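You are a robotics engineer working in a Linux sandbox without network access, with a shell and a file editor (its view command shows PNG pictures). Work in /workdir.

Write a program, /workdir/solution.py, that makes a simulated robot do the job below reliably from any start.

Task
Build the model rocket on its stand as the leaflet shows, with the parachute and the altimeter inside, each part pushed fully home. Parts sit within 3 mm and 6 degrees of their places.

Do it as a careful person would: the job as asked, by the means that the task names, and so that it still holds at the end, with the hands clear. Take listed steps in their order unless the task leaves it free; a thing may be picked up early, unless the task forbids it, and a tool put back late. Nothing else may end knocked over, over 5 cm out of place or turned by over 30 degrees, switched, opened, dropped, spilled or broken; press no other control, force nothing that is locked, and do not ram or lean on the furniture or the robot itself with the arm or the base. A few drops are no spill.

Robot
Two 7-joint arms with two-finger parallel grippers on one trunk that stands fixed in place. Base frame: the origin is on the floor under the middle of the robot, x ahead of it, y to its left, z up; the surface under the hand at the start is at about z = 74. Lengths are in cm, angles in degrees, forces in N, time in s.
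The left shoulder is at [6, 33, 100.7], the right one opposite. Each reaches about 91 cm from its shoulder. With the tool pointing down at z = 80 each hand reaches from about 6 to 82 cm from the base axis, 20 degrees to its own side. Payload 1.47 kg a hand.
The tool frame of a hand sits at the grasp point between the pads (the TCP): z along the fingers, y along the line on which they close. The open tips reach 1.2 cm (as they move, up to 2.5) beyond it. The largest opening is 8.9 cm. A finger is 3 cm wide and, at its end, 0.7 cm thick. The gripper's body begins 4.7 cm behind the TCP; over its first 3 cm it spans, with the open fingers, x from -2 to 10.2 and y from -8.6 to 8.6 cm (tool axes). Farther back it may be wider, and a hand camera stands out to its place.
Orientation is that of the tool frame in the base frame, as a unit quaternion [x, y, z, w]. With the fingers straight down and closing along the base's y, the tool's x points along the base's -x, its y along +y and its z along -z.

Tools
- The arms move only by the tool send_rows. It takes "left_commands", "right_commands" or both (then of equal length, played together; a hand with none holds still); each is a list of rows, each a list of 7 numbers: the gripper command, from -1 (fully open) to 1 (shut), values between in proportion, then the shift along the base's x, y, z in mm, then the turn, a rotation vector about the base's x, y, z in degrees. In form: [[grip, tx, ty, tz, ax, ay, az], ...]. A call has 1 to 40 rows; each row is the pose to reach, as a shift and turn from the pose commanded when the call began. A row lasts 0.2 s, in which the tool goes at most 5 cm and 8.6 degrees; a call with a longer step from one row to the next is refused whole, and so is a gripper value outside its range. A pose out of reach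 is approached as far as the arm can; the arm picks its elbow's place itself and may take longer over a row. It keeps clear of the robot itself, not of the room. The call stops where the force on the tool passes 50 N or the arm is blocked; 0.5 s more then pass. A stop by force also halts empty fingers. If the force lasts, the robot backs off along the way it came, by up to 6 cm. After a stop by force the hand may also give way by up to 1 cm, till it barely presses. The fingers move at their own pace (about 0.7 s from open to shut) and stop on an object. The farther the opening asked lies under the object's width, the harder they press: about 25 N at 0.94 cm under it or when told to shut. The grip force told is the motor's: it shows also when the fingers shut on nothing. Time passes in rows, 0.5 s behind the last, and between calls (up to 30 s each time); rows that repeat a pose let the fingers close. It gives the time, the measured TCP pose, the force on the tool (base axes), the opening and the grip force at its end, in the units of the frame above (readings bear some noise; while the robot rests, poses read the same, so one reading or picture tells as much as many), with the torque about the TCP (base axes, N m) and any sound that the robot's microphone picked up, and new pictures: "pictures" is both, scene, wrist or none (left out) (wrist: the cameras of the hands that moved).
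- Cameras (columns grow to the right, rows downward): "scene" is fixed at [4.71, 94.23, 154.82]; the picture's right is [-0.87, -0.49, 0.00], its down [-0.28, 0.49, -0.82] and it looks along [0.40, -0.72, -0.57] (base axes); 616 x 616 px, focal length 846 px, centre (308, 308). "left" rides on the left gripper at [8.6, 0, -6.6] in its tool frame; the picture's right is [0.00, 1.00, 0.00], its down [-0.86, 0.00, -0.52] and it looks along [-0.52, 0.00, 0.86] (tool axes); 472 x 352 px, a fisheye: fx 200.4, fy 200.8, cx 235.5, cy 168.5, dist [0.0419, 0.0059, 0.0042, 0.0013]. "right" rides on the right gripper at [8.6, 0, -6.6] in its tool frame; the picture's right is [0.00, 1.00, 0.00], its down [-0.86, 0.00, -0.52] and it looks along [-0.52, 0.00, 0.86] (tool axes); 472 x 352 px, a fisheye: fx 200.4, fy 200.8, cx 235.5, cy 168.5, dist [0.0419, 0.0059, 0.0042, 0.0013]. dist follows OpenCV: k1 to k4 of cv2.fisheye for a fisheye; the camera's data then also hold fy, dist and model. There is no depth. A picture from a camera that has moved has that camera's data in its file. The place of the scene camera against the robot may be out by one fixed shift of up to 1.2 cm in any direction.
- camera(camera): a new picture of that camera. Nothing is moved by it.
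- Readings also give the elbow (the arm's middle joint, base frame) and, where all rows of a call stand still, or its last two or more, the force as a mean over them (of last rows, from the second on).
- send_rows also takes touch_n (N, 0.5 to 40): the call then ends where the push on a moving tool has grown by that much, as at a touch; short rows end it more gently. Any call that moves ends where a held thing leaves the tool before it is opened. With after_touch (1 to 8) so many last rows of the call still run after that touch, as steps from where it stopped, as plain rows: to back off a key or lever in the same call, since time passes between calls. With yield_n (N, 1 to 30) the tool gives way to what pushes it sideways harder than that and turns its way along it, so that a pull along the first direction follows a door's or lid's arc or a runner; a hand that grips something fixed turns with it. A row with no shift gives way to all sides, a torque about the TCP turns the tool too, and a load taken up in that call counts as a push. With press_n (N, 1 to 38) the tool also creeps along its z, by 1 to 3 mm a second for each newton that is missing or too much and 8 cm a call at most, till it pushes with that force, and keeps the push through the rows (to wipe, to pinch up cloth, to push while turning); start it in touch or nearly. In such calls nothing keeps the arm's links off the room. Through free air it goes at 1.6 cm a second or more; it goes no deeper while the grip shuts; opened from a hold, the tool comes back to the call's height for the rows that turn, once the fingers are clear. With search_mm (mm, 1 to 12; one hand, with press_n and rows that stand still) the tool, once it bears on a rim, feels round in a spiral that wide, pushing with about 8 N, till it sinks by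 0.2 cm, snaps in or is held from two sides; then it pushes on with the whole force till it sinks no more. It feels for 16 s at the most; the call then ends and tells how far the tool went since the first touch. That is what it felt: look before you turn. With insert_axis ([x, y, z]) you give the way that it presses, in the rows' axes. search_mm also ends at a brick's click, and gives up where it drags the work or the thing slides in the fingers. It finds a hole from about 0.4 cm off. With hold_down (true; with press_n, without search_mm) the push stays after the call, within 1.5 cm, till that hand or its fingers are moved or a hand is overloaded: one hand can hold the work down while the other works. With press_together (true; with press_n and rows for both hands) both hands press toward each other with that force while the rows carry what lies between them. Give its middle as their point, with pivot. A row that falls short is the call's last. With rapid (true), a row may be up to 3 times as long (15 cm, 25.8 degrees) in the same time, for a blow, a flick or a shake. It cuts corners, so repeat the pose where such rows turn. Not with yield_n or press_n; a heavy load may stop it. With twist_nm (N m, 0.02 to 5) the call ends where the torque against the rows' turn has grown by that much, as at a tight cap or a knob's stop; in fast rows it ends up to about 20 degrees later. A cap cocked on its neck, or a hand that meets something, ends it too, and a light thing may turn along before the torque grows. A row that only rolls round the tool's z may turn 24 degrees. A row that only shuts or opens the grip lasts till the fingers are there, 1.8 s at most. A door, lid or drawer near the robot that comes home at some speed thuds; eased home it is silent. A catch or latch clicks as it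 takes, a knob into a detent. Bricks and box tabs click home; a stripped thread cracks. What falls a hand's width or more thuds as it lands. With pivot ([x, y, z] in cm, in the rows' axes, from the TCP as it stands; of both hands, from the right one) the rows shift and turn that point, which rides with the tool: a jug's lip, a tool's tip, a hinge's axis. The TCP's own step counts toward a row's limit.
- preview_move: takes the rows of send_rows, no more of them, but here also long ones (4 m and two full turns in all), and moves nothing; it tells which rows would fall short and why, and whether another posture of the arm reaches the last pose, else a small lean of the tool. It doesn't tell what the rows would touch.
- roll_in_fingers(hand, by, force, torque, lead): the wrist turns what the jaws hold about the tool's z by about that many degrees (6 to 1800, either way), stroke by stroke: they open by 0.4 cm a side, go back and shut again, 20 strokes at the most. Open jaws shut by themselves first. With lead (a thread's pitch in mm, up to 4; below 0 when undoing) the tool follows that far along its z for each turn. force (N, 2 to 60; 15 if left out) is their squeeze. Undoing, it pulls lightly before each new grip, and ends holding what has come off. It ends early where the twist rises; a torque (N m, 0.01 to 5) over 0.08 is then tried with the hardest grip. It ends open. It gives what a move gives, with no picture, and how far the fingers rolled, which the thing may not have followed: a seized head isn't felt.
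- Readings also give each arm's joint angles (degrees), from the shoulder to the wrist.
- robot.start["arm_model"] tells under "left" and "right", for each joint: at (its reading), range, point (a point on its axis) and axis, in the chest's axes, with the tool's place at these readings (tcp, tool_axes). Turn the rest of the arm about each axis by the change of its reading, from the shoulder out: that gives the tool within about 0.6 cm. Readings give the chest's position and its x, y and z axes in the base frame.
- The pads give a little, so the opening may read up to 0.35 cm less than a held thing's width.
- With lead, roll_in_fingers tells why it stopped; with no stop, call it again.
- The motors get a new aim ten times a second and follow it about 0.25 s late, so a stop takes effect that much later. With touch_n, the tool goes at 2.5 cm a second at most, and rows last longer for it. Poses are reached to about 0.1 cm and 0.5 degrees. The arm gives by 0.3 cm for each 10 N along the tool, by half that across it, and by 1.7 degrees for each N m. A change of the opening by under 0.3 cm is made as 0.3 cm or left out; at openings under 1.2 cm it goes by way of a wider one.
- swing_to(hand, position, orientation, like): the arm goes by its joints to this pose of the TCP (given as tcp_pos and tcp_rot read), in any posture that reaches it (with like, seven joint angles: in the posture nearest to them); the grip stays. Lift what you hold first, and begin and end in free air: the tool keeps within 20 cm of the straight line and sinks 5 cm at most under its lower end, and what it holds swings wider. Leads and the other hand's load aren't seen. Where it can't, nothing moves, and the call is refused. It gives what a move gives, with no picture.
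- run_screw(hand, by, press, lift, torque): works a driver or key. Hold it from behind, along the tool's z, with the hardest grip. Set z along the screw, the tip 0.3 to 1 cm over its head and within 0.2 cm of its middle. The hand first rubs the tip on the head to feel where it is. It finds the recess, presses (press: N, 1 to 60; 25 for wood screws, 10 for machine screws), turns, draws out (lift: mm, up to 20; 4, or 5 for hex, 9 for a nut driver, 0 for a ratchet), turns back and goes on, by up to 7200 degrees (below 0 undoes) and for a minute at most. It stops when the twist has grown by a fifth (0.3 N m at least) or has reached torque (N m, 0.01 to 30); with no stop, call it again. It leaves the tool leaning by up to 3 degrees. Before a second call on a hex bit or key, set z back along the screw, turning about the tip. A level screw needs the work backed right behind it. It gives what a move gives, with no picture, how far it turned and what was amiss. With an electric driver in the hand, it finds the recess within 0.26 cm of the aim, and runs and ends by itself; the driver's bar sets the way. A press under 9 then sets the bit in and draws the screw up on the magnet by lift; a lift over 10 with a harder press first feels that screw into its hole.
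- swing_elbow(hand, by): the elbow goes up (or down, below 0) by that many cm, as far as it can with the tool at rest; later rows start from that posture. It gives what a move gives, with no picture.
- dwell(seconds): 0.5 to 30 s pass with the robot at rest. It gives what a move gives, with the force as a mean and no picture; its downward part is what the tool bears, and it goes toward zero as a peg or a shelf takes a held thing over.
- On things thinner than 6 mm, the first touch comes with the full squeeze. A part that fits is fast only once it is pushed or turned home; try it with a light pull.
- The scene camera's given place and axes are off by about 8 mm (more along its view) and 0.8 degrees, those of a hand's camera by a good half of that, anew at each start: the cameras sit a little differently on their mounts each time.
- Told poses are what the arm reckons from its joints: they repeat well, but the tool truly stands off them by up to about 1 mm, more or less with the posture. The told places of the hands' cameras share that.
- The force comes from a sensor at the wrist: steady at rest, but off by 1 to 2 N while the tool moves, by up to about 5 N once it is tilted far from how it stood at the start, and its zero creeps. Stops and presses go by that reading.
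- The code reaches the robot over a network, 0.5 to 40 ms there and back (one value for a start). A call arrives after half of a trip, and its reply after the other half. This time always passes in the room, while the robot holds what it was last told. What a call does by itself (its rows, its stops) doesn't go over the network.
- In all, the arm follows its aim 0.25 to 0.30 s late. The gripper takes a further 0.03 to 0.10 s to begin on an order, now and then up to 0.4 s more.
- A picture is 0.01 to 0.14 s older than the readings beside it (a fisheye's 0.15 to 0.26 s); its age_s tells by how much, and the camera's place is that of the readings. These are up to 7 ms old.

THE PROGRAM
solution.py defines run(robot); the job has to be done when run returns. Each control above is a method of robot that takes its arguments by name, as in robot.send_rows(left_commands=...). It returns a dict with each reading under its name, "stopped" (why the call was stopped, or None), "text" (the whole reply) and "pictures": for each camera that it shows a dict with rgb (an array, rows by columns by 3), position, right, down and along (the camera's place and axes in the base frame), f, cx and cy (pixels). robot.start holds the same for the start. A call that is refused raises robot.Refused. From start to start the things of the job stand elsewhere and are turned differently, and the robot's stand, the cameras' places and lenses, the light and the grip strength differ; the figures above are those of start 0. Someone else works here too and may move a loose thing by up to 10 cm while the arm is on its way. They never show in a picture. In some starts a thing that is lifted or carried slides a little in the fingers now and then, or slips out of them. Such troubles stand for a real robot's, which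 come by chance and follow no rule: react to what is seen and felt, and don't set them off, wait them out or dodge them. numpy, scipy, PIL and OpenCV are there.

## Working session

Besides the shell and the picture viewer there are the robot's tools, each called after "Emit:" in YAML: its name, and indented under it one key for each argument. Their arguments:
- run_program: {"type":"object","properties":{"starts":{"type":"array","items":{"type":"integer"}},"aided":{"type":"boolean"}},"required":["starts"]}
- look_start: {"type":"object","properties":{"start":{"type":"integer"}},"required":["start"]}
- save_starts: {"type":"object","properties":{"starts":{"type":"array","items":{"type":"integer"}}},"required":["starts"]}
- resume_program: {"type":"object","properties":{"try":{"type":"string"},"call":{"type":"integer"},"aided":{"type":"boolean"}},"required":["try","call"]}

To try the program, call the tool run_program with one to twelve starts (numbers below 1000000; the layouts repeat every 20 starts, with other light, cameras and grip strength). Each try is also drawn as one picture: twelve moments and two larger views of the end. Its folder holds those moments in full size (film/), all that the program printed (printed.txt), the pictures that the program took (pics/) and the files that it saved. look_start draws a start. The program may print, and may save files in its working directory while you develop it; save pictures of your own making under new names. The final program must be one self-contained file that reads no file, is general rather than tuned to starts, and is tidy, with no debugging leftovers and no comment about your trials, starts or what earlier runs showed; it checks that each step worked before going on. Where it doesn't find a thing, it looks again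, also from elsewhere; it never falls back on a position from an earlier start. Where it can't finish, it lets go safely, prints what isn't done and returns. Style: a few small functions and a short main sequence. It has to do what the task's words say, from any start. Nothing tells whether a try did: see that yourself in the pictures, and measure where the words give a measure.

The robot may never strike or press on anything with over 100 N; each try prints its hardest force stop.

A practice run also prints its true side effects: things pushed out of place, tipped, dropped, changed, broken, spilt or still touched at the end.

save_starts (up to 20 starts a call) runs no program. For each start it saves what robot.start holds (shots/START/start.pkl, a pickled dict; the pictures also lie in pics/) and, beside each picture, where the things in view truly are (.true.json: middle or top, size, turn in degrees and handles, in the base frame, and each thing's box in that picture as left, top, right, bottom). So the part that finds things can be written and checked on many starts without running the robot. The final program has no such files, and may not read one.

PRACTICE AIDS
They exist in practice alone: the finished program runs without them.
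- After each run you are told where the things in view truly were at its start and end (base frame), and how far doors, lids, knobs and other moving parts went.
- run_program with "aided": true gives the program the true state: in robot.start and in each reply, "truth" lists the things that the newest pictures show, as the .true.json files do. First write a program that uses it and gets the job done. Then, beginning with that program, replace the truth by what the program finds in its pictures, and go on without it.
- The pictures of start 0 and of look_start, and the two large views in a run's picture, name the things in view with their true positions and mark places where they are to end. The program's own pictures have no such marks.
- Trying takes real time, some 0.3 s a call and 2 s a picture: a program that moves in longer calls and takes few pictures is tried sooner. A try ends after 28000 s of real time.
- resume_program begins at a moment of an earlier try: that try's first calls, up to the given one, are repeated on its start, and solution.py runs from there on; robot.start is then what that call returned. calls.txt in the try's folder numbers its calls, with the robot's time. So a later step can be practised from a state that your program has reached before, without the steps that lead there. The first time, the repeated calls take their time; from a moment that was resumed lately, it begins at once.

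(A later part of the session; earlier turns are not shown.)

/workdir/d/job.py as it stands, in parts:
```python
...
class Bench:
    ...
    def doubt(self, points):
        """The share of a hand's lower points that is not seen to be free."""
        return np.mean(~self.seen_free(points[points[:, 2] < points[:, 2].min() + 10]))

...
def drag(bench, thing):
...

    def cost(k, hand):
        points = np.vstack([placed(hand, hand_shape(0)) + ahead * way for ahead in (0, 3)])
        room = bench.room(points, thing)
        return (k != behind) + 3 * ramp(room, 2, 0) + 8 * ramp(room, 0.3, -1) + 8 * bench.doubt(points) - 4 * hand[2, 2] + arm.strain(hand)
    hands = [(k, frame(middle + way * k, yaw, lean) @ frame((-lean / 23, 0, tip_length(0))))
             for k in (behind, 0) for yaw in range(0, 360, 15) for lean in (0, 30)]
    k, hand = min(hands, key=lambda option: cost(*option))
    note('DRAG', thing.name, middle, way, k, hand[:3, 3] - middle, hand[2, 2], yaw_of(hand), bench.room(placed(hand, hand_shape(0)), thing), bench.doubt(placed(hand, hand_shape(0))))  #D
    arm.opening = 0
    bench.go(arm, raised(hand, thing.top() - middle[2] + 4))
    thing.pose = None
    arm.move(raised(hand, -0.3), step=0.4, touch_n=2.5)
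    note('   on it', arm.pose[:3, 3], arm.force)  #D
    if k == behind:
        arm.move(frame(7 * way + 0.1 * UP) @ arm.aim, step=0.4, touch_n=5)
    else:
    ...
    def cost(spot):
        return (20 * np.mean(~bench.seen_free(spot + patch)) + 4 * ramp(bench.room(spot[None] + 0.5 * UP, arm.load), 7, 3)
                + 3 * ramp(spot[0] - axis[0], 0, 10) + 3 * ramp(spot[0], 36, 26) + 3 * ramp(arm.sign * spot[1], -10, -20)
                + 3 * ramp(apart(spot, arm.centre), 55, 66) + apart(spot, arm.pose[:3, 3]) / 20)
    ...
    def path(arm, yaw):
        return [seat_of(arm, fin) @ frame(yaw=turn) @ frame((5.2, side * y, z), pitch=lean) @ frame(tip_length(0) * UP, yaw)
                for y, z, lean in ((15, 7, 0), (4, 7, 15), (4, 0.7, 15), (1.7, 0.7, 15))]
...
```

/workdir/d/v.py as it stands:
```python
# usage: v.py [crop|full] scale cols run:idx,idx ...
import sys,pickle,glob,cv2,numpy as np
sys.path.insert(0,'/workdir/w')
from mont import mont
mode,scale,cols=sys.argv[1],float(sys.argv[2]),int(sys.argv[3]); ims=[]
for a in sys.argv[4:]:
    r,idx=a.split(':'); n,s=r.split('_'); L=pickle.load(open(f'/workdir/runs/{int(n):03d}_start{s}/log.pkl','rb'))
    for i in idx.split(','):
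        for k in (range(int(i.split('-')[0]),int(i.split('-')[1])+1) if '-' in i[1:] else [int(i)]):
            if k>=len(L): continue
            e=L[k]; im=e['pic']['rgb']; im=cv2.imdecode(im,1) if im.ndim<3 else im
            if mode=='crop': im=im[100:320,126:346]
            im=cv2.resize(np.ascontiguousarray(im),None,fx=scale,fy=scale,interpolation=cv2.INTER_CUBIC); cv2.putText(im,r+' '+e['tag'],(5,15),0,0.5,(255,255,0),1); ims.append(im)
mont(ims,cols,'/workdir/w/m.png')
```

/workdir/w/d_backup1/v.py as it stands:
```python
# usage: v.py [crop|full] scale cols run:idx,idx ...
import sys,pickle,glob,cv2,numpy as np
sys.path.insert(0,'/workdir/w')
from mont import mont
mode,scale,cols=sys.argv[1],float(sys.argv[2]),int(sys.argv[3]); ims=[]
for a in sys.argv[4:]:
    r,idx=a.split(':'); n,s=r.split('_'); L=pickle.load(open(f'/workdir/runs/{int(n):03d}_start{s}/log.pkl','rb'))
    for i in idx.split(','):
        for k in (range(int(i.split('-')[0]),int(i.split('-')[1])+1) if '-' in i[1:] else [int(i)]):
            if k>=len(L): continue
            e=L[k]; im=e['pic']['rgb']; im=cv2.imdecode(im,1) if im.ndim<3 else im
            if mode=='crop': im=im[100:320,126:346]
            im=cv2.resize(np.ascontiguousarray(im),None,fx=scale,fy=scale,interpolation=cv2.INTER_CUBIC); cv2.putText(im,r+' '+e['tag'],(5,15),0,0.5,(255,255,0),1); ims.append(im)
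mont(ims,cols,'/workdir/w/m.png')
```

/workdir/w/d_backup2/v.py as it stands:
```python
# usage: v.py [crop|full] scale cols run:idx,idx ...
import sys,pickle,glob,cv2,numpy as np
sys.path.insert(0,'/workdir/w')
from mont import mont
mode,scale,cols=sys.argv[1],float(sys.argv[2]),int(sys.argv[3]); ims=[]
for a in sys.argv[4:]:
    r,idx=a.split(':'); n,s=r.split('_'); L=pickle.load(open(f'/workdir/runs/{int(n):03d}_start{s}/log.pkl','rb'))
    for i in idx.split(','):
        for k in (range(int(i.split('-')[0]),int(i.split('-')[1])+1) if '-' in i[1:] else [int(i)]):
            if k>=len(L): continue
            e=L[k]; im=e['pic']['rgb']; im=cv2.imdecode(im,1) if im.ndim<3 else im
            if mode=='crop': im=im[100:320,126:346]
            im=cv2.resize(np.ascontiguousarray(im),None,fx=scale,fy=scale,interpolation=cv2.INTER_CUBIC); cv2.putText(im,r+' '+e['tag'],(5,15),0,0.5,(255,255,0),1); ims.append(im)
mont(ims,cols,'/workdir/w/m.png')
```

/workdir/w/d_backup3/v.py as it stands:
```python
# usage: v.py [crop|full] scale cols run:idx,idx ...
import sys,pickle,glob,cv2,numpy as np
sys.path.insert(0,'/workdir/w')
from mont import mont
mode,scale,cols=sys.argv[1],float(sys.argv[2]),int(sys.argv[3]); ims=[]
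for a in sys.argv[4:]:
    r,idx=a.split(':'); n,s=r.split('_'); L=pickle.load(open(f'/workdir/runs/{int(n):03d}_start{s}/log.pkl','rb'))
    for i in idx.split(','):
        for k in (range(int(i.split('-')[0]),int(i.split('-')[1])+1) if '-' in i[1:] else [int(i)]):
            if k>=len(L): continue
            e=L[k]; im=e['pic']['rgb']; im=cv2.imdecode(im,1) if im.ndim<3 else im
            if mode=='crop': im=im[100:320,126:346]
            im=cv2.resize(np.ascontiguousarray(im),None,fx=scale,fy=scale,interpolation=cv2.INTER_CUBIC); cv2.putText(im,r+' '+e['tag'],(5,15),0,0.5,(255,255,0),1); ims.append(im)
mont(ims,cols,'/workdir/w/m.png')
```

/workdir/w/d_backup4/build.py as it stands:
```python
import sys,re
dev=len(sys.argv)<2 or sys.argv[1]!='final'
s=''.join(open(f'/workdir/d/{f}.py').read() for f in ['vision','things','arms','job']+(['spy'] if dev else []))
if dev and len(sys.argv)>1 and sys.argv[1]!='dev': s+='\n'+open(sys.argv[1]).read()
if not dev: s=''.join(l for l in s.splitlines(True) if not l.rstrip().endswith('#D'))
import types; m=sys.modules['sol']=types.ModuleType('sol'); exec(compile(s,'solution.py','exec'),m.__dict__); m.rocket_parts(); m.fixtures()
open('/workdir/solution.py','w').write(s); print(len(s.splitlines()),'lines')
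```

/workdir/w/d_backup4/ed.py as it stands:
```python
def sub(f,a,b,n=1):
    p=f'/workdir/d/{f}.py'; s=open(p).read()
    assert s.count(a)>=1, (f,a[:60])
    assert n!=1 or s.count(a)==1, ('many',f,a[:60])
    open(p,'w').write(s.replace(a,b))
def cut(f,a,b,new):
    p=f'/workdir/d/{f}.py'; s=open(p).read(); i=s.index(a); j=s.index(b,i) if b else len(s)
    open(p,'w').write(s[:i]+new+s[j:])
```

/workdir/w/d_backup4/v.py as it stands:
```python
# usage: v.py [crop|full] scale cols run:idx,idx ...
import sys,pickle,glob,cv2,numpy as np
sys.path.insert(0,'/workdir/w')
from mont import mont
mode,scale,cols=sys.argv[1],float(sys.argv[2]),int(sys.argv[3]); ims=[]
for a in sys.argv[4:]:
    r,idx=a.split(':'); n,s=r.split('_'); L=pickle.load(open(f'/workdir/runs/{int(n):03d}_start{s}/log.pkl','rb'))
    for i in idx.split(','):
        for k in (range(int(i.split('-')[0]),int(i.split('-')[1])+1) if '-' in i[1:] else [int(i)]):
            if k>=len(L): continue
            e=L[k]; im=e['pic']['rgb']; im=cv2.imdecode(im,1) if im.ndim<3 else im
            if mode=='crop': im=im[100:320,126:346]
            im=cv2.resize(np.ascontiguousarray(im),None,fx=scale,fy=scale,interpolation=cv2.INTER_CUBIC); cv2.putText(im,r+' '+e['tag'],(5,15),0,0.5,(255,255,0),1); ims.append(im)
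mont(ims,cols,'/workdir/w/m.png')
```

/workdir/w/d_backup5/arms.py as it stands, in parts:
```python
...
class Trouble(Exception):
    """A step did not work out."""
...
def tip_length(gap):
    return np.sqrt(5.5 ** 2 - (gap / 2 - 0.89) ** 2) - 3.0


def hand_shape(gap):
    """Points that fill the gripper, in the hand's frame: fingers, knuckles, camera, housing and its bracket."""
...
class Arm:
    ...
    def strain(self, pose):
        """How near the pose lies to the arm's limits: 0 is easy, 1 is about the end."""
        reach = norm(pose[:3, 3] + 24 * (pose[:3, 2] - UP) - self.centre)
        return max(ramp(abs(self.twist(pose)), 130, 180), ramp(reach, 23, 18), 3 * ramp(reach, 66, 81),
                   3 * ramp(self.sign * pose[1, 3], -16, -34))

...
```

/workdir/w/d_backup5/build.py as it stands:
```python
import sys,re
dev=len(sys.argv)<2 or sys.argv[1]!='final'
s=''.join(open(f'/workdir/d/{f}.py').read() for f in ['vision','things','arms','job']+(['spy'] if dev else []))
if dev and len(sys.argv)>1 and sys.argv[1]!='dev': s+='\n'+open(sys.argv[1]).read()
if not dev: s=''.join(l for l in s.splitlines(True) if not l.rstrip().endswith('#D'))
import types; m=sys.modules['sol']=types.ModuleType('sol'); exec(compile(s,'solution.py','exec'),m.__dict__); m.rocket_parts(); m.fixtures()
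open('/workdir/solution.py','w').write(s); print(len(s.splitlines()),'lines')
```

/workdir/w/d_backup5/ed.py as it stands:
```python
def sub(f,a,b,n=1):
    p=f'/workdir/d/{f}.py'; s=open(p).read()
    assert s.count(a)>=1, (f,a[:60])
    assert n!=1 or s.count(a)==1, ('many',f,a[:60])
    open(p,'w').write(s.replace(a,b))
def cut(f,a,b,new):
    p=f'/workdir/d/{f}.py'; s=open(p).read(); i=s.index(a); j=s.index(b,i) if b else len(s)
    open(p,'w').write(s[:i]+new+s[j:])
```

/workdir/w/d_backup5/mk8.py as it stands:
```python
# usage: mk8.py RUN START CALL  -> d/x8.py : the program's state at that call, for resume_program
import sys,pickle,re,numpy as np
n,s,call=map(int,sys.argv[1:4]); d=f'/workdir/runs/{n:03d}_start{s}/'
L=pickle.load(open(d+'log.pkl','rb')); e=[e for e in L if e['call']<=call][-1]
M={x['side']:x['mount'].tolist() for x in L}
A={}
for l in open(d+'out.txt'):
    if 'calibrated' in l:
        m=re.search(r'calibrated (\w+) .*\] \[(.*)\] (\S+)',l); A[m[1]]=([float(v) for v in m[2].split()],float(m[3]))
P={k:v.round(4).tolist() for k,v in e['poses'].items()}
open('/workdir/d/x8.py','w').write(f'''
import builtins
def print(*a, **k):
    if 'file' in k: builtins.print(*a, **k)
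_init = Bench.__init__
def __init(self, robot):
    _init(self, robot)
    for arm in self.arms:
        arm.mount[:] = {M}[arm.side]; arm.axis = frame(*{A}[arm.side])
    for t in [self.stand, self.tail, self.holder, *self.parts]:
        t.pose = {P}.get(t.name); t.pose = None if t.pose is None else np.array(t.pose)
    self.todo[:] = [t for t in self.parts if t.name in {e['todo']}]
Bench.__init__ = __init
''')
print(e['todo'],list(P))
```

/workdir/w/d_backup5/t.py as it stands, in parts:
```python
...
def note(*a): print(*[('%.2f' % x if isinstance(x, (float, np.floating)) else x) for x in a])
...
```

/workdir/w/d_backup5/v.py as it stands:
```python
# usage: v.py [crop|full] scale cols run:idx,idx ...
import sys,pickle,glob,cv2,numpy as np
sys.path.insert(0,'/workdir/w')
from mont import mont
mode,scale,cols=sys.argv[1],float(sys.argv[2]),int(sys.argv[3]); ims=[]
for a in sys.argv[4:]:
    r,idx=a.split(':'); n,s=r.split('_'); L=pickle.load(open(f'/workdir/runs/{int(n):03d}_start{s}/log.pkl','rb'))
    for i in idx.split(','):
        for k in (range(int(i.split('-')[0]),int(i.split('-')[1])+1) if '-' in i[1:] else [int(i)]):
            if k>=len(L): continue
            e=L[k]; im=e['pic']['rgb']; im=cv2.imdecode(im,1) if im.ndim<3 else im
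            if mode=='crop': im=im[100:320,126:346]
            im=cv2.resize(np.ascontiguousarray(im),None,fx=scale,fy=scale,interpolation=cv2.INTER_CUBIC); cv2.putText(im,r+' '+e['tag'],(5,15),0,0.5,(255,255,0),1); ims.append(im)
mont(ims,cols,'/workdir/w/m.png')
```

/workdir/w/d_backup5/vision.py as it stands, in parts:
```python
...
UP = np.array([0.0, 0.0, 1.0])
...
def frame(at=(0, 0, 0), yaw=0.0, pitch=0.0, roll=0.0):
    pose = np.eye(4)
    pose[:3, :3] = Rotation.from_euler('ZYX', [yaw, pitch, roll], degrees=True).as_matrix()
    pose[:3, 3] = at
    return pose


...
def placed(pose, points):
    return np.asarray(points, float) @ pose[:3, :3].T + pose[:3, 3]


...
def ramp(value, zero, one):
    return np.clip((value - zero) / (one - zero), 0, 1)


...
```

```bash
cd /workdir; python3 d/s.py 58 | grep -v "heard: thud'\]" | cut -c1-170
```

```text
== 058_start2
 101  24  fin 1 1 left | DROP fin 1 [34.23, -0.87, 90.21]
 102  24  fin 1 1 left | TROUBLE the fin 1 slipped out of the fingers
 162  40  fin 1 1 left | seek fin 1 err [-0.07 0.04 0. ] true [34.7, -0.9, 76.5] tilt 0/0
 182  42  fin 1 1 left | TILT 0.00
 214  44  fin 1 1 left | seated fin 1 0.70 [-0.17 -0.15 -0.01] err [0.16 0.2 0. ] true [47.6, -1.1, 78.2] tilt 0/1 [-3.0]
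 223  45  fin 2  right | DROP fin 2 [40.62, 11.12, 80.58]
 224  45  fin 2  right | TROUBLE the fin 2 slipped out of the fingers
 285  61  fin 2  right | seek fin 2 err [-0.06 0.05 0. ] true [34.7, -0.9, 76.5] tilt 0/0
 304  63  fin 2  right | TILT 0.28
 338  63  fin 2  right | TURN 3.05
 349  65  fin 2  right | seated fin 2 0.68 [-0.03 -0.17 0.06] err [-0.1 0.21 0. ] true [40.3, 3.1, 78.2] tilt 0/1 [3.0]
 351  65  fin 2  right | DRAG fin 3 [33.21 -0.85 76.41] [-0.71 0.71 0. ] -5.00 [ 3.52 -3.62 2.75] 0.87 -105.00 1.69 0.00
 357  65  fin 2  right | TROUBLE there was no room to take the fin 3
 365  67  fin 2  right | seated fin 3 0.05 [2.29 1.53 3.28] err [-0.08 -8.31 0. ] true [40.3, 3.1, 78.2] tilt 0/1 [3.0]
 417  81  fin 2  right | seek fin 3 err [ 0.06 0.13 -0.08] true [34.3, 1.9, 74.3] tilt 89/90
 420  81  fin 3  right | grasp fin 3 right yaw 2.42 up 1.00 rel 0.00 cost 3.41 room 2.11
 427  82  fin 3  right | TROUBLE the fin 3 has to be taken anew
 460  88  fin 3  right | grasp fin 3 right yaw -135.18 up 1.00 rel 0.00 cost 0.23 room 3.71
 488  91  fin 3  right | DROP fin 3 [45.48, 3.83, 90.13]
 489  91  fin 3  right | TROUBLE the fin 3 slipped out of the fingers
 553 107  fin 3  right | seek fin 3 err [ 0.05 0.02 -0.3 ] true [46.9, 11.5, 74.7] tilt 90/90
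 560 108  body te left | confirm body tube 0.69 [-0.9 0.74 0. ] err [0.05 0.04 0. ] true [54.1, 18.1, 78.5] tilt 0/0
 571 109  body te left | TROUBLE there was no room to take the fin 3
 597 115  body te left | DRAG fin 3 [45.52 11.43 74.4 ] [1. 0. 0.] 0 [-0.08 0. 2.75] 0.87 180.00 0.39 0.07
 603 115  body te left | TROUBLE there was no room to take the fin 3
 663 131  body te left | seek fin 3 err [ 0.02 0.09 -0.3 ] true [47.2, 11.3, 74.7] tilt 90/90
 665 131  body te left | DRAG fin 3 [45.78 11.32 74.4 ] [0.71 0.71 0. ] 0 [-0.08 -0.02 2.75] 0.87 -165.00 0.46 0.05
 672 131  body te left | TROUBLE there was no room to take the fin 3
 732 147  body te left | seek fin 3 err [ 0.07 0.08 -0.3 ] true [47.2, 11.5, 74.7] tilt 90/90
 734 147  body te left | DRAG fin 3 [45.84 11.51 74.4 ] [1. 0. 0.] 0 [-0.08 0. 2.75] 0.87 180.00 0.46 0.06
 741 147  body te left | TROUBLE there was no room to take the fin 3
 801 163  body te left | seek fin 3 err [-0.01 0.07 -0.3 ] true [47.5, 11.4, 74.7] tilt 90/90
 803 163  body te left | DRAG fin 3 [46.05 11.44 74.4 ] [0.71 0.71 0. ] 0 [-0.08 0. 2.75] 0.87 180.00 0.46 0.05
 809 163  body te left | TROUBLE there was no room to take the fin 3
 811 163  body te left | END ['fin 3', 'body tube', 'parachute', 'coupler', 'altimeter', 'clear tube', 'nose cone']
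== 058_start5
 115  26  fin 1 1 left | DROP fin 1 [39.21, -1.04, 90.18]
 116  26  fin 1 1 left | TROUBLE the fin 1 slipped out of the fingers
 176  42  fin 1 1 left | seek fin 1 err [0.15 0.05 0. ] true [38.5, -1.1, 76.5] tilt 0/0
 195  44  fin 1 1 left | TILT 0.14
 241  47  fin 2  right | DROP fin 2 [46.12, -1.71, 90.25]
 242  47  fin 2  right | TROUBLE the fin 2 slipped out of the fingers
 302  63  fin 2  right | seek fin 2 err [0.15 0.02 0. ] true [38.5, -1.1, 76.5] tilt 0/0
 316  67  fin 2  right | seek fin 3 err [ 0.06 -0. -0.14] true [50.5, 8.3, 76.2] tilt 30/31
 334  69  altime right | TROUBLE there was no room to take the fin 2
 360  75  altime right | DRAG fin 2 [37.21 -1.08 76.41] [-1. 0. 0.] 0 [0. 0. 2.43] 1.00 105.00 3.65 0.00
 365  75  altime right | short right [30.23 -1.08 81.2 ] 105.11 [ -0.8 0.1 -26.4 -0. -0. 0.09]
 366  75  altime right | TROUBLE there was no room to take the fin 2
 425  91  altime right | seek fin 2 err [0.01 0.02 0. ] true [33.7, -1.2, 76.9] tilt 90/90
 439  95  altime right | seek fin 3 err [0.05 0.01 0.15] true [50.5, 8.3, 76.2] tilt 30/31
 442  95  fin 2 2 left | grasp fin 2 left yaw -179.18 up 1.00 rel 0.00 cost 0.36 room 2.98
 474  98  fin 2 2 left | TILT 0.00
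 525 102  couple right | TROUBLE there was no room to take the fin 3
 561 109  fin 3 3 left | confirm fin 3 0.27 [ 0.49 -0.77 0. ] err [ 0.12 -1.1 2.27] true [50.9, 9.0, 74.3] tilt 30/90
 561 109  fin 3 3 left | TROUBLE the fin 3 is not where it was
 622 125  fin 3 3 left | seek fin 3 err [ 0. -0.05 0.1 ] true [50.9, 9.0, 74.3] tilt 90/90
 625 125  fin 3  right | grasp fin 3 right yaw -84.06 up 1.00 rel 0.00 cost 2.32 room 0.39
 653 128  fin 3  right | DROP fin 3 [49.66, 2.22, 90.04]
 654 128  fin 3  right | TROUBLE the fin 3 slipped out of the fingers
 718 144  fin 3  right | seek fin 3 err [-0.08 -0.11 0.1 ] true [53.9, 4.1, 74.3] tilt 90/90
 739 146  body t right | TROUBLE there was no room to take the fin 3
 766 152  fin 3  right | grasp fin 3 right yaw -119.23 up 1.00 rel 0.00 cost 3.51 room 2.15
 773 153  fin 3  right | TROUBLE the fin 3 has to be taken anew
 806 159  fin 3  right | grasp fin 3 right yaw -90.00 up 1.00 rel 0.00 cost 3.20 room 2.64
 809 160  fin 3  right | confirm fin 3 0.00 [-0. 0. 0.] err [-1.29 -6.99 0.09] true [38.6, -4.5, 74.3] tilt 90/90
 809 160  fin 3  right | TROUBLE the fin 3 is not where it was
 870 176  fin 3  right | seek fin 3 err [0.08 0.04 0.1 ] true [38.6, -4.5, 74.3] tilt 90/90
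 873 176  fin 3  right | grasp fin 3 right yaw -5.75 up 1.00 rel 0.00 cost 0.36 room 1.89
 907 179  fin 3  right | TILT 0.32
 939 181  fin 3  right | TROUBLE enough
 945 181  fin 3  right | END []
== 058_start10
 114  26  fin 1 1 left | DROP fin 1 [38.2, 0.72, 90.24]
 115  26  fin 1 1 left | TROUBLE the fin 1 slipped out of the fingers
 178  40  fin 1 1 left | touch [ 0. 0. -1.48]
 181  40  fin 1 1 left | TILT 3.92
 227  43  fin 2  right | DROP fin 2 [38.5, -8.15, 90.3]
 228  43  fin 2  right | TROUBLE the fin 2 slipped out of the fingers
 293  57  fin 2  right | TILT 0.18
 337  60  fin 3 3 left | DROP fin 3 [49.52, -3.63, 90.2]
 338  60  fin 3 3 left | TROUBLE the fin 3 slipped out of the fingers
 398  76  fin 3 3 left | seek fin 3 err [-0.14 -0.2 0. ] true [46.3, -3.6, 76.5] tilt 0/0
 416  78  body t right | TROUBLE there was no room to take the fin 3
 442  84  body t right | DRAG fin 3 [45.59 -2.48 76.41] [0.5 0.87 0. ] 0 [0. 0. 2.43] 1.00 -60.00 1.22 0.01
 446  84  body t right | short right [49.15 3.57 81.25] -60.10 [ -0.4 -0.32 -40.8 0. 0. 0. ]
 447  84  body t right | TROUBLE there was no room to take the fin 3
 506 100  body t right | seek fin 3 err [-0.17 -0.11 0.1 ] true [48.3, -1.9, 74.3] tilt 90/90
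 509 100  fin 3  right | grasp fin 3 right yaw -49.45 up 1.00 rel 0.00 cost 6.25 room 0.30
 517 101  fin 3  right | TROUBLE the fin 3 has to be taken anew
 550 107  fin 3  right | grasp fin 3 right yaw -150.00 up 1.00 rel 0.00 cost 0.97 room 3.28
 579 110  fin 3  right | touch [0. 0. 0.48]
 582 110  fin 3  right | TILT 0.57
 586 110  fin 3  right | touch [0.46 0. 0. ]
 615 112  fin 3  right | TROUBLE enough
 621 112  fin 3  right | END []
== 058_start13
 150  30  fin 1 1 left | DROP fin 1 [38.97, 5.87, 90.14]
 151  30  fin 1 1 left | TROUBLE the fin 1 slipped out of the fingers
 217  44  fin 1 1 left | TILT 0.23
 260  47  fin 2  right | DROP fin 2 [40.52, 4.65, 80.54]
 261  47  fin 2  right | TROUBLE the fin 2 slipped out of the fingers
 327  61  fin 2  right | TILT 0.04
 371  64  fin 3 3 left | DROP fin 3 [44.01, 2.54, 90.23]
 372  64  fin 3 3 left | TROUBLE the fin 3 slipped out of the fingers
 432  80  fin 3 3 left | seek fin 3 err [-0.1 -0.16 -0.13] true [43.3, -1.1, 74.3] tilt 93/90
 434  80  fin 3 3 left | DRAG fin 3 [41.77 -1.35 74.24] [-0.26 -0.97 0. ] 0 [0. 0. 2.43] 1.00 -15.00 1.07 0.01
 439  80  fin 3 3 left | TROUBLE there was no room to take the fin 3
 498  96  fin 3 3 left | seek fin 3 err [-0.12 -0.12 0.1 ] true [41.7, -7.7, 74.3] tilt 90/90
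 501  96  fin 3  right | grasp fin 3 right yaw 6.36 up 1.00 rel 0.00 cost 5.12 room 1.18
 508  97  fin 3  right | TROUBLE the fin 3 has to be taken anew
 541 103  fin 3  right | grasp fin 3 right yaw -135.28 up 1.00 rel 0.00 cost 0.50 room 1.69
 573 106  fin 3  right | TILT -0.24
 607 108  fin 3  right | TROUBLE enough
 613 108  fin 3  right | END []
== 058_start16
 131  28  fin 1 1 left | DROP fin 1 [34.18, 16.63, 84.5]
 132  28  fin 1 1 left | TROUBLE the fin 1 slipped out of the fingers
 202  42  fin 1 1 left | TILT -0.50
 249  45  fin 2  right | DROP fin 2 [38.7, 8.94, 90.31]
 250  45  fin 2  right | TROUBLE the fin 2 slipped out of the fingers
 312  61  fin 2  right | seek fin 2 err [-0. -0.01 -0.11] true [40.7, 9.7, 77.6] tilt 14/14
 333  63  fin 2  right | TILT 0.52
 368  63  fin 2  right | TURN 2.08
 392  66  fin 3 3 left | DROP fin 3 [46.54, 2.08, 90.17]
 393  66  fin 3 3 left | TROUBLE the fin 3 slipped out of the fingers
 455  82  fin 3 3 left | seek fin 3 err [-0.02 0.02 0. ] true [44.7, 4.0, 76.5] tilt 0/0
 474  84  fin 3 3 left | TILT -0.28
 496  84  fin 3 3 left | TURN -2.20
 507  86  fin 3 3 left | TROUBLE enough
 509  86  fin 3 3 left | END []
== 058_start18
 115  26  fin 1 1 left | DROP fin 1 [36.92, 6.09, 90.21]
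 116  26  fin 1 1 left | TROUBLE the fin 1 slipped out of the fingers
 176  42  fin 1 1 left | seek fin 1 err [-0.07 -0.04 0.01] true [34.4, 14.4, 76.7] tilt 43/43
 179  42  fin 1 1 left | grasp fin 1 left yaw 108.71 up 0.89 rel 0.34 cost 4.25 room 0.30
 183  43  fin 1 1 left | confirm fin 1 0.30 [-0.14 0. -0.01] err [-0.09 -0.13 -0.07] true [34.4, 14.4, 76.7] tilt 44/43
 213  45  fin 1 1 left | TILT 2.38
 217  45  fin 1 1 left | touch [0.51 0. 0. ]
 250  48  fin 2  right | confirm fin 2 0.85 [0.8 0. 0. ] err [0.15 0.07 0. ] true [35.5, 11.8, 77.3] tilt 0/0
 253  48  fin 2  right | DROP fin 2 [35.33, 11.85, 80.52]
 254  48  fin 2  right | TROUBLE the fin 2 slipped out of the fingers
 324  62  fin 2  right | TILT 2.79
 369  65  fin 3 3 left | DROP fin 3 [42.9, 11.27, 90.11]
 370  65  fin 3 3 left | TROUBLE the fin 3 slipped out of the fingers
 430  81  fin 3 3 left | seek fin 3 err [-0.06 -0.05 0. ] true [42.5, 11.4, 76.5] tilt 0/0
 449  83  fin 3 3 left | TILT -0.17
 469  83  fin 3 3 left | home 0.46 [-1.6 0.3 7.3]
 479  84  fin 3 3 left | TILT 1.91
 510  86  fin 3 3 left | TROUBLE enough
 512  86  fin 3 3 left | END []/workdir/d/s.py:12: DeprecationWarning: 'count' is passed as positional argument
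  if w.startswith('seek') and ('holder' not in w or 'NONE' in w): show=True; w=re.sub(r'\[.*?\] ','',w,1)
```

```bash
cd /workdir; python3 d/v.py crop 2 4 58_2:104-107,128-131; grep -A3 "DRAG" runs/058_start2/out.txt | grep -v guess | cut -c1-200 | head -30;  grep -A3 "DRAG" runs/058_start{5,10,13}/out.txt | grep "on it\|dragged\|DRAG" | cut -c1-200
```

```text
 351  65   603 DRAG fin 3 [33.21 -0.85 76.41] [-0.71  0.71  0.  ] -5.00 [ 3.52 -3.62  2.75] 0.87 -105.00 1.69 0.00
 355  65   616    on it [36.77 -4.43 78.84] [-0.2 -0.6 -0.1]
 356  65   621    dragged [31.79  0.57 78.95] [-0.2 -0.7 -0.2]
 357  65   624 TROUBLE there was no room to take the fin 3
--
 597 115  1064 DRAG fin 3 [45.52 11.43 74.4 ] [1. 0. 0.] 0 [-0.08  0.    2.75] 0.87 180.00 0.39 0.07
 601 115  1075    on it [45.45 11.39 78.05] [-0.5  0.   0.3]
 602 115  1083    dragged [53.14 11.37 76.82] [-2.5  0.2  3. ]
 603 115  1086 TROUBLE there was no room to take the fin 3
--
 665 131  1204 DRAG fin 3 [45.78 11.32 74.4 ] [0.71 0.71 0.  ] 0 [-0.08 -0.02  2.75] 0.87 -165.00 0.46 0.05
 670 131  1215    on it [45.68 11.25 78.02] [-0.3  0.2  0.2]
 671 131  1224    dragged [51.36 16.38 76.81] [-1.7 -0.9  2.5]
 672 131  1226 TROUBLE there was no room to take the fin 3
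--
 734 147  1341 DRAG fin 3 [45.84 11.51 74.4 ] [1. 0. 0.] 0 [-0.08  0.    2.75] 0.87 180.00 0.46 0.06
 739 147  1352    on it [45.8  11.44 78.04] [-0.5  0.1  0.7]
 740 147  1361    dragged [53.49 11.49 76.83] [-3.4  0.4  4.8]
 741 147  1363 TROUBLE there was no room to take the fin 3
--
 803 163  1479 DRAG fin 3 [46.05 11.44 74.4 ] [0.71 0.71 0.  ] 0 [-0.08  0.    2.75] 0.87 180.00 0.46 0.05
 807 163  1490    on it [46.06 11.49 78.03] [-0.6 -0.6 -0.2]
 808 163  1498    dragged [51.62 16.44 76.82] [-2.1  1.2  2.8]
 809 163  1501 TROUBLE there was no room to take the fin 3
runs/058_start5/out.txt: 360  75   652 DRAG fin 2 [37.21 -1.08 76.41] [-1.  0.  0.] 0 [0.   0.   2.43] 1.00 105.00 3.65 0.00
runs/058_start5/out.txt- 364  75   664    on it [37.23 -1.08 81.2 ] [0.  0.4 0.2]
runs/058_start5/out.txt- 365  75   672    dragged [30.15 -1.07 78.56] [0.4 0.5 0.5]
runs/058_start10/out.txt: 442  84   753 DRAG fin 3 [45.59 -2.48 76.41] [0.5  0.87 0.  ] 0 [0.   0.   2.43] 1.00 -60.00 1.22 0.01
runs/058_start10/out.txt- 445  84   762    on it [45.65 -2.49 81.25] [ 0.5 -0.7  0.4]
runs/058_start10/out.txt- 446  84   770    dragged [49.11  3.54 77.17] [ 0.3 -0.5  0.3]
runs/058_start13/out.txt: 434  80   758 DRAG fin 3 [41.77 -1.35 74.24] [-0.26 -0.97  0.  ] 0 [0.   0.   2.43] 1.00 -15.00 1.07 0.01
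runs/058_start13/out.txt- 437  80   769    on it [41.77 -1.31 77.24] [ 0.4 -0.3  0. ]
runs/058_start13/out.txt- 438  80   777    dragged [40.03 -8.02 77.22] [0.2 0.9 3.5]
```

View /workdir/w/m.png

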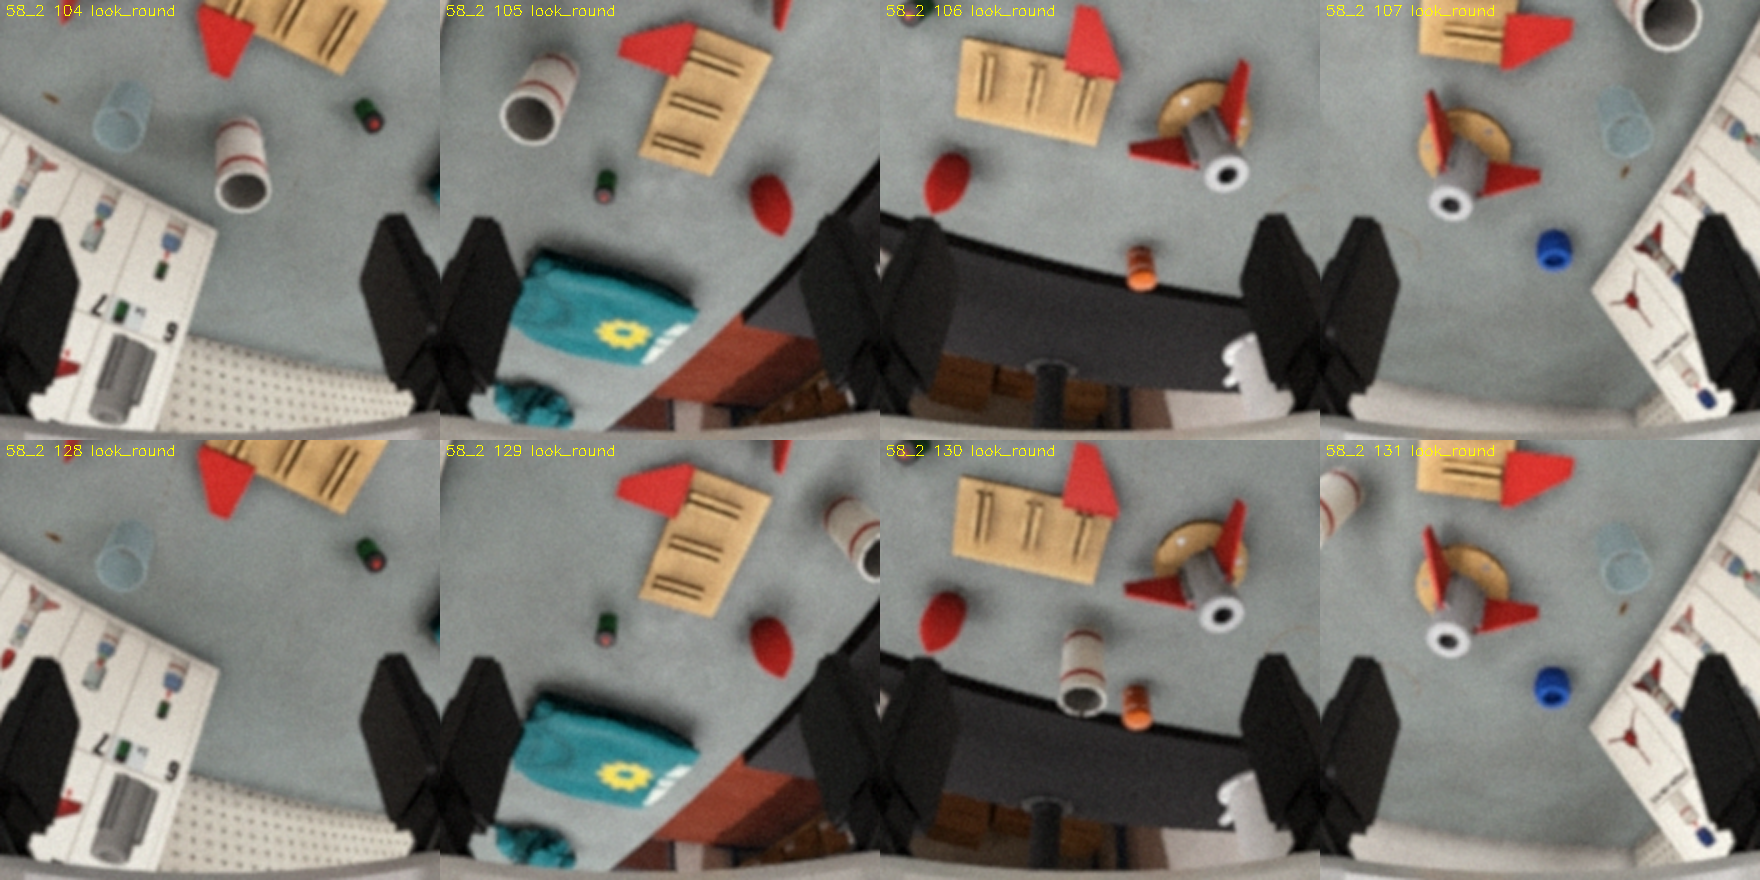

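```bash
cd /workdir; python3 - <<'E'
import sys; sys.path.insert(0,'d')
from ed import *
cut('job','    def cost(k, hand):',"    note('DRAG'",'''    def cost(k, hand):
        points = np.vstack([placed(hand, hand_shape(0)) + ahead * way + 0.5 * (k != behind) * UP for ahead in (0, 3)])
        room, lean = bench.room(points, thing), 1 - hand[2, 2]
        return ((4 * lean if k == behind else 1 + 25 * lean) + 3 * ramp(room, 2, 0) + 8 * ramp(room, 0.3, -1)
                + 8 * bench.doubt(points) + arm.strain(hand))
    hands = [(k, frame(middle + way * k, yaw, lean) @ frame((-lean / 23, 0, tip_length(0))))
             for k in (behind, 0, 1) for yaw in range(0, 360, 15) for lean in (0, 30)]
    k, hand = min(hands, key=lambda option: cost(*option))
''')
E
python3 d/mk8.py 58 2 596; cat >> d/x8.py <<'E'
_install = install
def install(bench, thing):
    if thing.name == 'body tube': bench.todo.clear(); raise Trouble('enough')
    _install(bench, thing)
E
python3 d/build.py d/x8.py; sed -n 596,604p runs/058_start2/calls.txt
```

```text
['fin 3', 'body tube', 'parachute', 'coupler', 'altimeter', 'clear tube', 'nose cone'] ['stand', 'tail', 'fin holder', 'fin 1', 'fin 2', 'fin 3', 'body tube', 'parachute', 'coupler', 'altimeter', 'clear tube', 'nose cone']
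1318 lines
596 1057.0 s send_rows
597 1058.3 s send_rows
598 1058.3 s camera
599 1060.9 s send_rows
600 1064.5 s swing_to
601 1069.3 s send_rows
602 1070.7 s send_rows
603 1072.2 s send_rows
604 1074.9 s send_rows
```

Emit:
resume_program:
  try: "058_start2"
  call: 600
  aided: true

```text
start 2: the program ran to its end; ended at 1496 s after 229 calls; force stops 0; side effects: none; picture: runs/059_start2/film.png
truly, at the start (base frame, cm): rocket fin middle [40.3, 19.7, 77.3], turned 3.0 degrees; rocket fin middle [40.5, 15.2, 77.3], turned 3.0 degrees; rocket fin middle [40.8, 10.7, 77.3], turned 3.0 degrees; white body tube middle [53.8, 17.0, 78.5], turned 5.0 degrees; packed parachute middle [23.7, -2.2, 76.4], turned 126.0 degrees; blue coupler middle [55.0, -11.3, 75.7], turned -21.0 degrees; rocket altimeter middle [45.4, 27.3, 75.7], turned -119.0 degrees; clear payload tube middle [55.9, 7.3, 76.8], turned 168.0 degrees; red nose cone middle [29.2, 21.5, 77.8], turned -5.0 degrees; folded teal t-shirt middle [38.8, 49.8, 77.1], turned -89.0 degrees; rocket tail middle [43.1, -1.0, 79.0], turned -90.0 degrees; folded teal t-shirt middle [39.1, 50.2, 75.0], turned -91.0 degrees; fin holder middle [40.4, 15.2, 74.9], turned -87.0 degrees
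truly, at the end (base frame, cm): rocket fin middle [40.4, -5.1, 78.2], turned -120.0 degrees; rocket fin middle [47.7, -1.0, 78.2], turned -1.0 degrees; rocket fin middle [40.5, 3.3, 78.2], turned 119.0 degrees; white body tube middle [29.9, 6.5, 78.5], turned -37.0 degrees; packed parachute middle [23.7, -2.2, 76.4], turned 126.0 degrees; blue coupler middle [55.0, -11.3, 75.7], turned -21.0 degrees; rocket altimeter middle [45.4, 27.3, 75.7], turned -119.0 degrees; clear payload tube middle [56.8, 6.7, 76.8], turned 164.0 degrees; red nose cone middle [29.2, 21.5, 77.8], turned -5.0 degrees; folded teal t-shirt middle [38.8, 49.8, 77.1], turned -89.0 degrees; folded teal t-shirt middle [39.1, 50.2, 75.0], turned -91.0 degrees
```

```bash
cd /workdir; cat runs/059_start2/out.txt | cut -c1-200 | grep -v "      z \|guess" | grep -v "stock\|  shut\|  fins" | head -70
```

```text
  24   5  1101 DRAG fin 3 [45.52 11.43 74.4 ] [0.87 0.5  0.  ] 1 [0.87 0.5  2.43] 1.00 90.00 0.25 0.54
  27   5  1110    on it [46.4  11.92 77.51] [0.2 0.2 0.4]
  28   5  1118    dragged [52.43 15.37 76.4 ] [-3.4 -1.6  5.2]
  29   5  1120 TROUBLE there was no room to take the fin 3
  36   7  1127 seated fin 3 0.00 [0. 0. 0.] err [ 0.09 -8.25  0.  ] true [40.3, 3.1, 78.2] tilt 0/1 [3.0]
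  74  17  1190 seek fin holder [40.36 15.71 74.8 ] err [ 0.03  0.1  -0.1 ] true [40.4, 15.6, 74.9] tilt 0/0
  74  17  1190 fins [0.   0.   0.   0.01 0.   0.  ]
  88  21  1223 seek fin 3 [47.21 11.51 74.71] err [ 0.08  0.02 -0.3 ] true [47.2, 11.5, 74.7] tilt 90/90
  90  21  1235 DRAG fin 3 [45.85 11.34 74.4 ] [ 0.97 -0.26  0.  ] 1 [ 0.97 -0.26  2.43] 1.00 105.00 0.50 0.28
  93  21  1245    on it [46.82 11.09 77.5 ] [-0.5  0.2  0. ]
  94  21  1254    dragged [53.6   9.27 76.84] [-1.4  0.1  3.9]
  95  21  1257 TROUBLE there was no room to take the fin 3
 102  23  1264 seated fin 3 0.00 [0. 0. 0.] err [ 0.09 -8.25  0.  ] true [40.3, 3.1, 78.2] tilt 0/1 [3.0]
 140  33  1325 seek fin holder [40.48 15.61 74.8 ] err [ 0.03  0.11 -0.1 ] true [40.5, 15.5, 74.9] tilt 0/0
 140  33  1325 fins [0. 0. 0. 0. 0. 0.]
 154  37  1358 seek fin 3 [51.44 10.39 74.4 ] err [0.14 0.09 0.1 ] true [51.5, 10.4, 74.3] tilt 90/90
 157  37  1370 grasp fin 3 right yaw -75.01 up 1.00 rel 0.00 cost 1.14 room 1.26
 160  38  1377    confirm fin 3 0.79 [-0.27  0.   -0.09] err [-0.12  0.14  0.1 ] true [51.5, 10.4, 74.3] tilt 90/90
 162  38  1380    down 1 [-0.1   0.07 -0.04 -0.01  0.06 -0.01] [ 0.6 -0.3 -0.5]
 173  39  1402    confirm fin 3 0.75 [-0.07 -0.06 -0.  ] err [ 0.12  0.18 -0.21] true [42.0, 11.8, 110.7] tilt 0/0
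 175  39  1406    down 1 [-0.06 -0.05 -0.29 -0.   -0.09 -0.09] [-0.1 -0.1 -0.3]
 184  40  1426    in hand fin 3 0.34 [ 0.   -0.02  0.  ] gap 0.41 TRUE [0.13 0.01 0.27] tilt 1
 184  40  1426    axis 0.69 [-0.02 -0.02] 3.02 [3.0]
 186  40  1432    touch [0.   0.   0.24] [-0.4  0.1  0. ]
 189  40  1437    touch [0.   0.   0.03] [-0.5 -0.1  0.2]
 189  40  1437    TILT -0.46
 193  40  1446    touch [ 0.06 -0.    0.  ] [-0.9 -1.2 -0.4]
 201  40  1456 entered fin 3 left 0 [-0.07 -0.07]
 211  40  1471 home 0.12 [-1.2  1.3  7.1]
 212  40  1473 TURN -2.85
 223  42  1486 seated fin 3 0.69 [0.07 0.24 0.04] err [-0.01 -0.05  0.  ] true [40.4, -5.1, 78.2] tilt 0/1 [-1.0]
 223  42  1486 TROUBLE enough
 229  42  1496 END []
```

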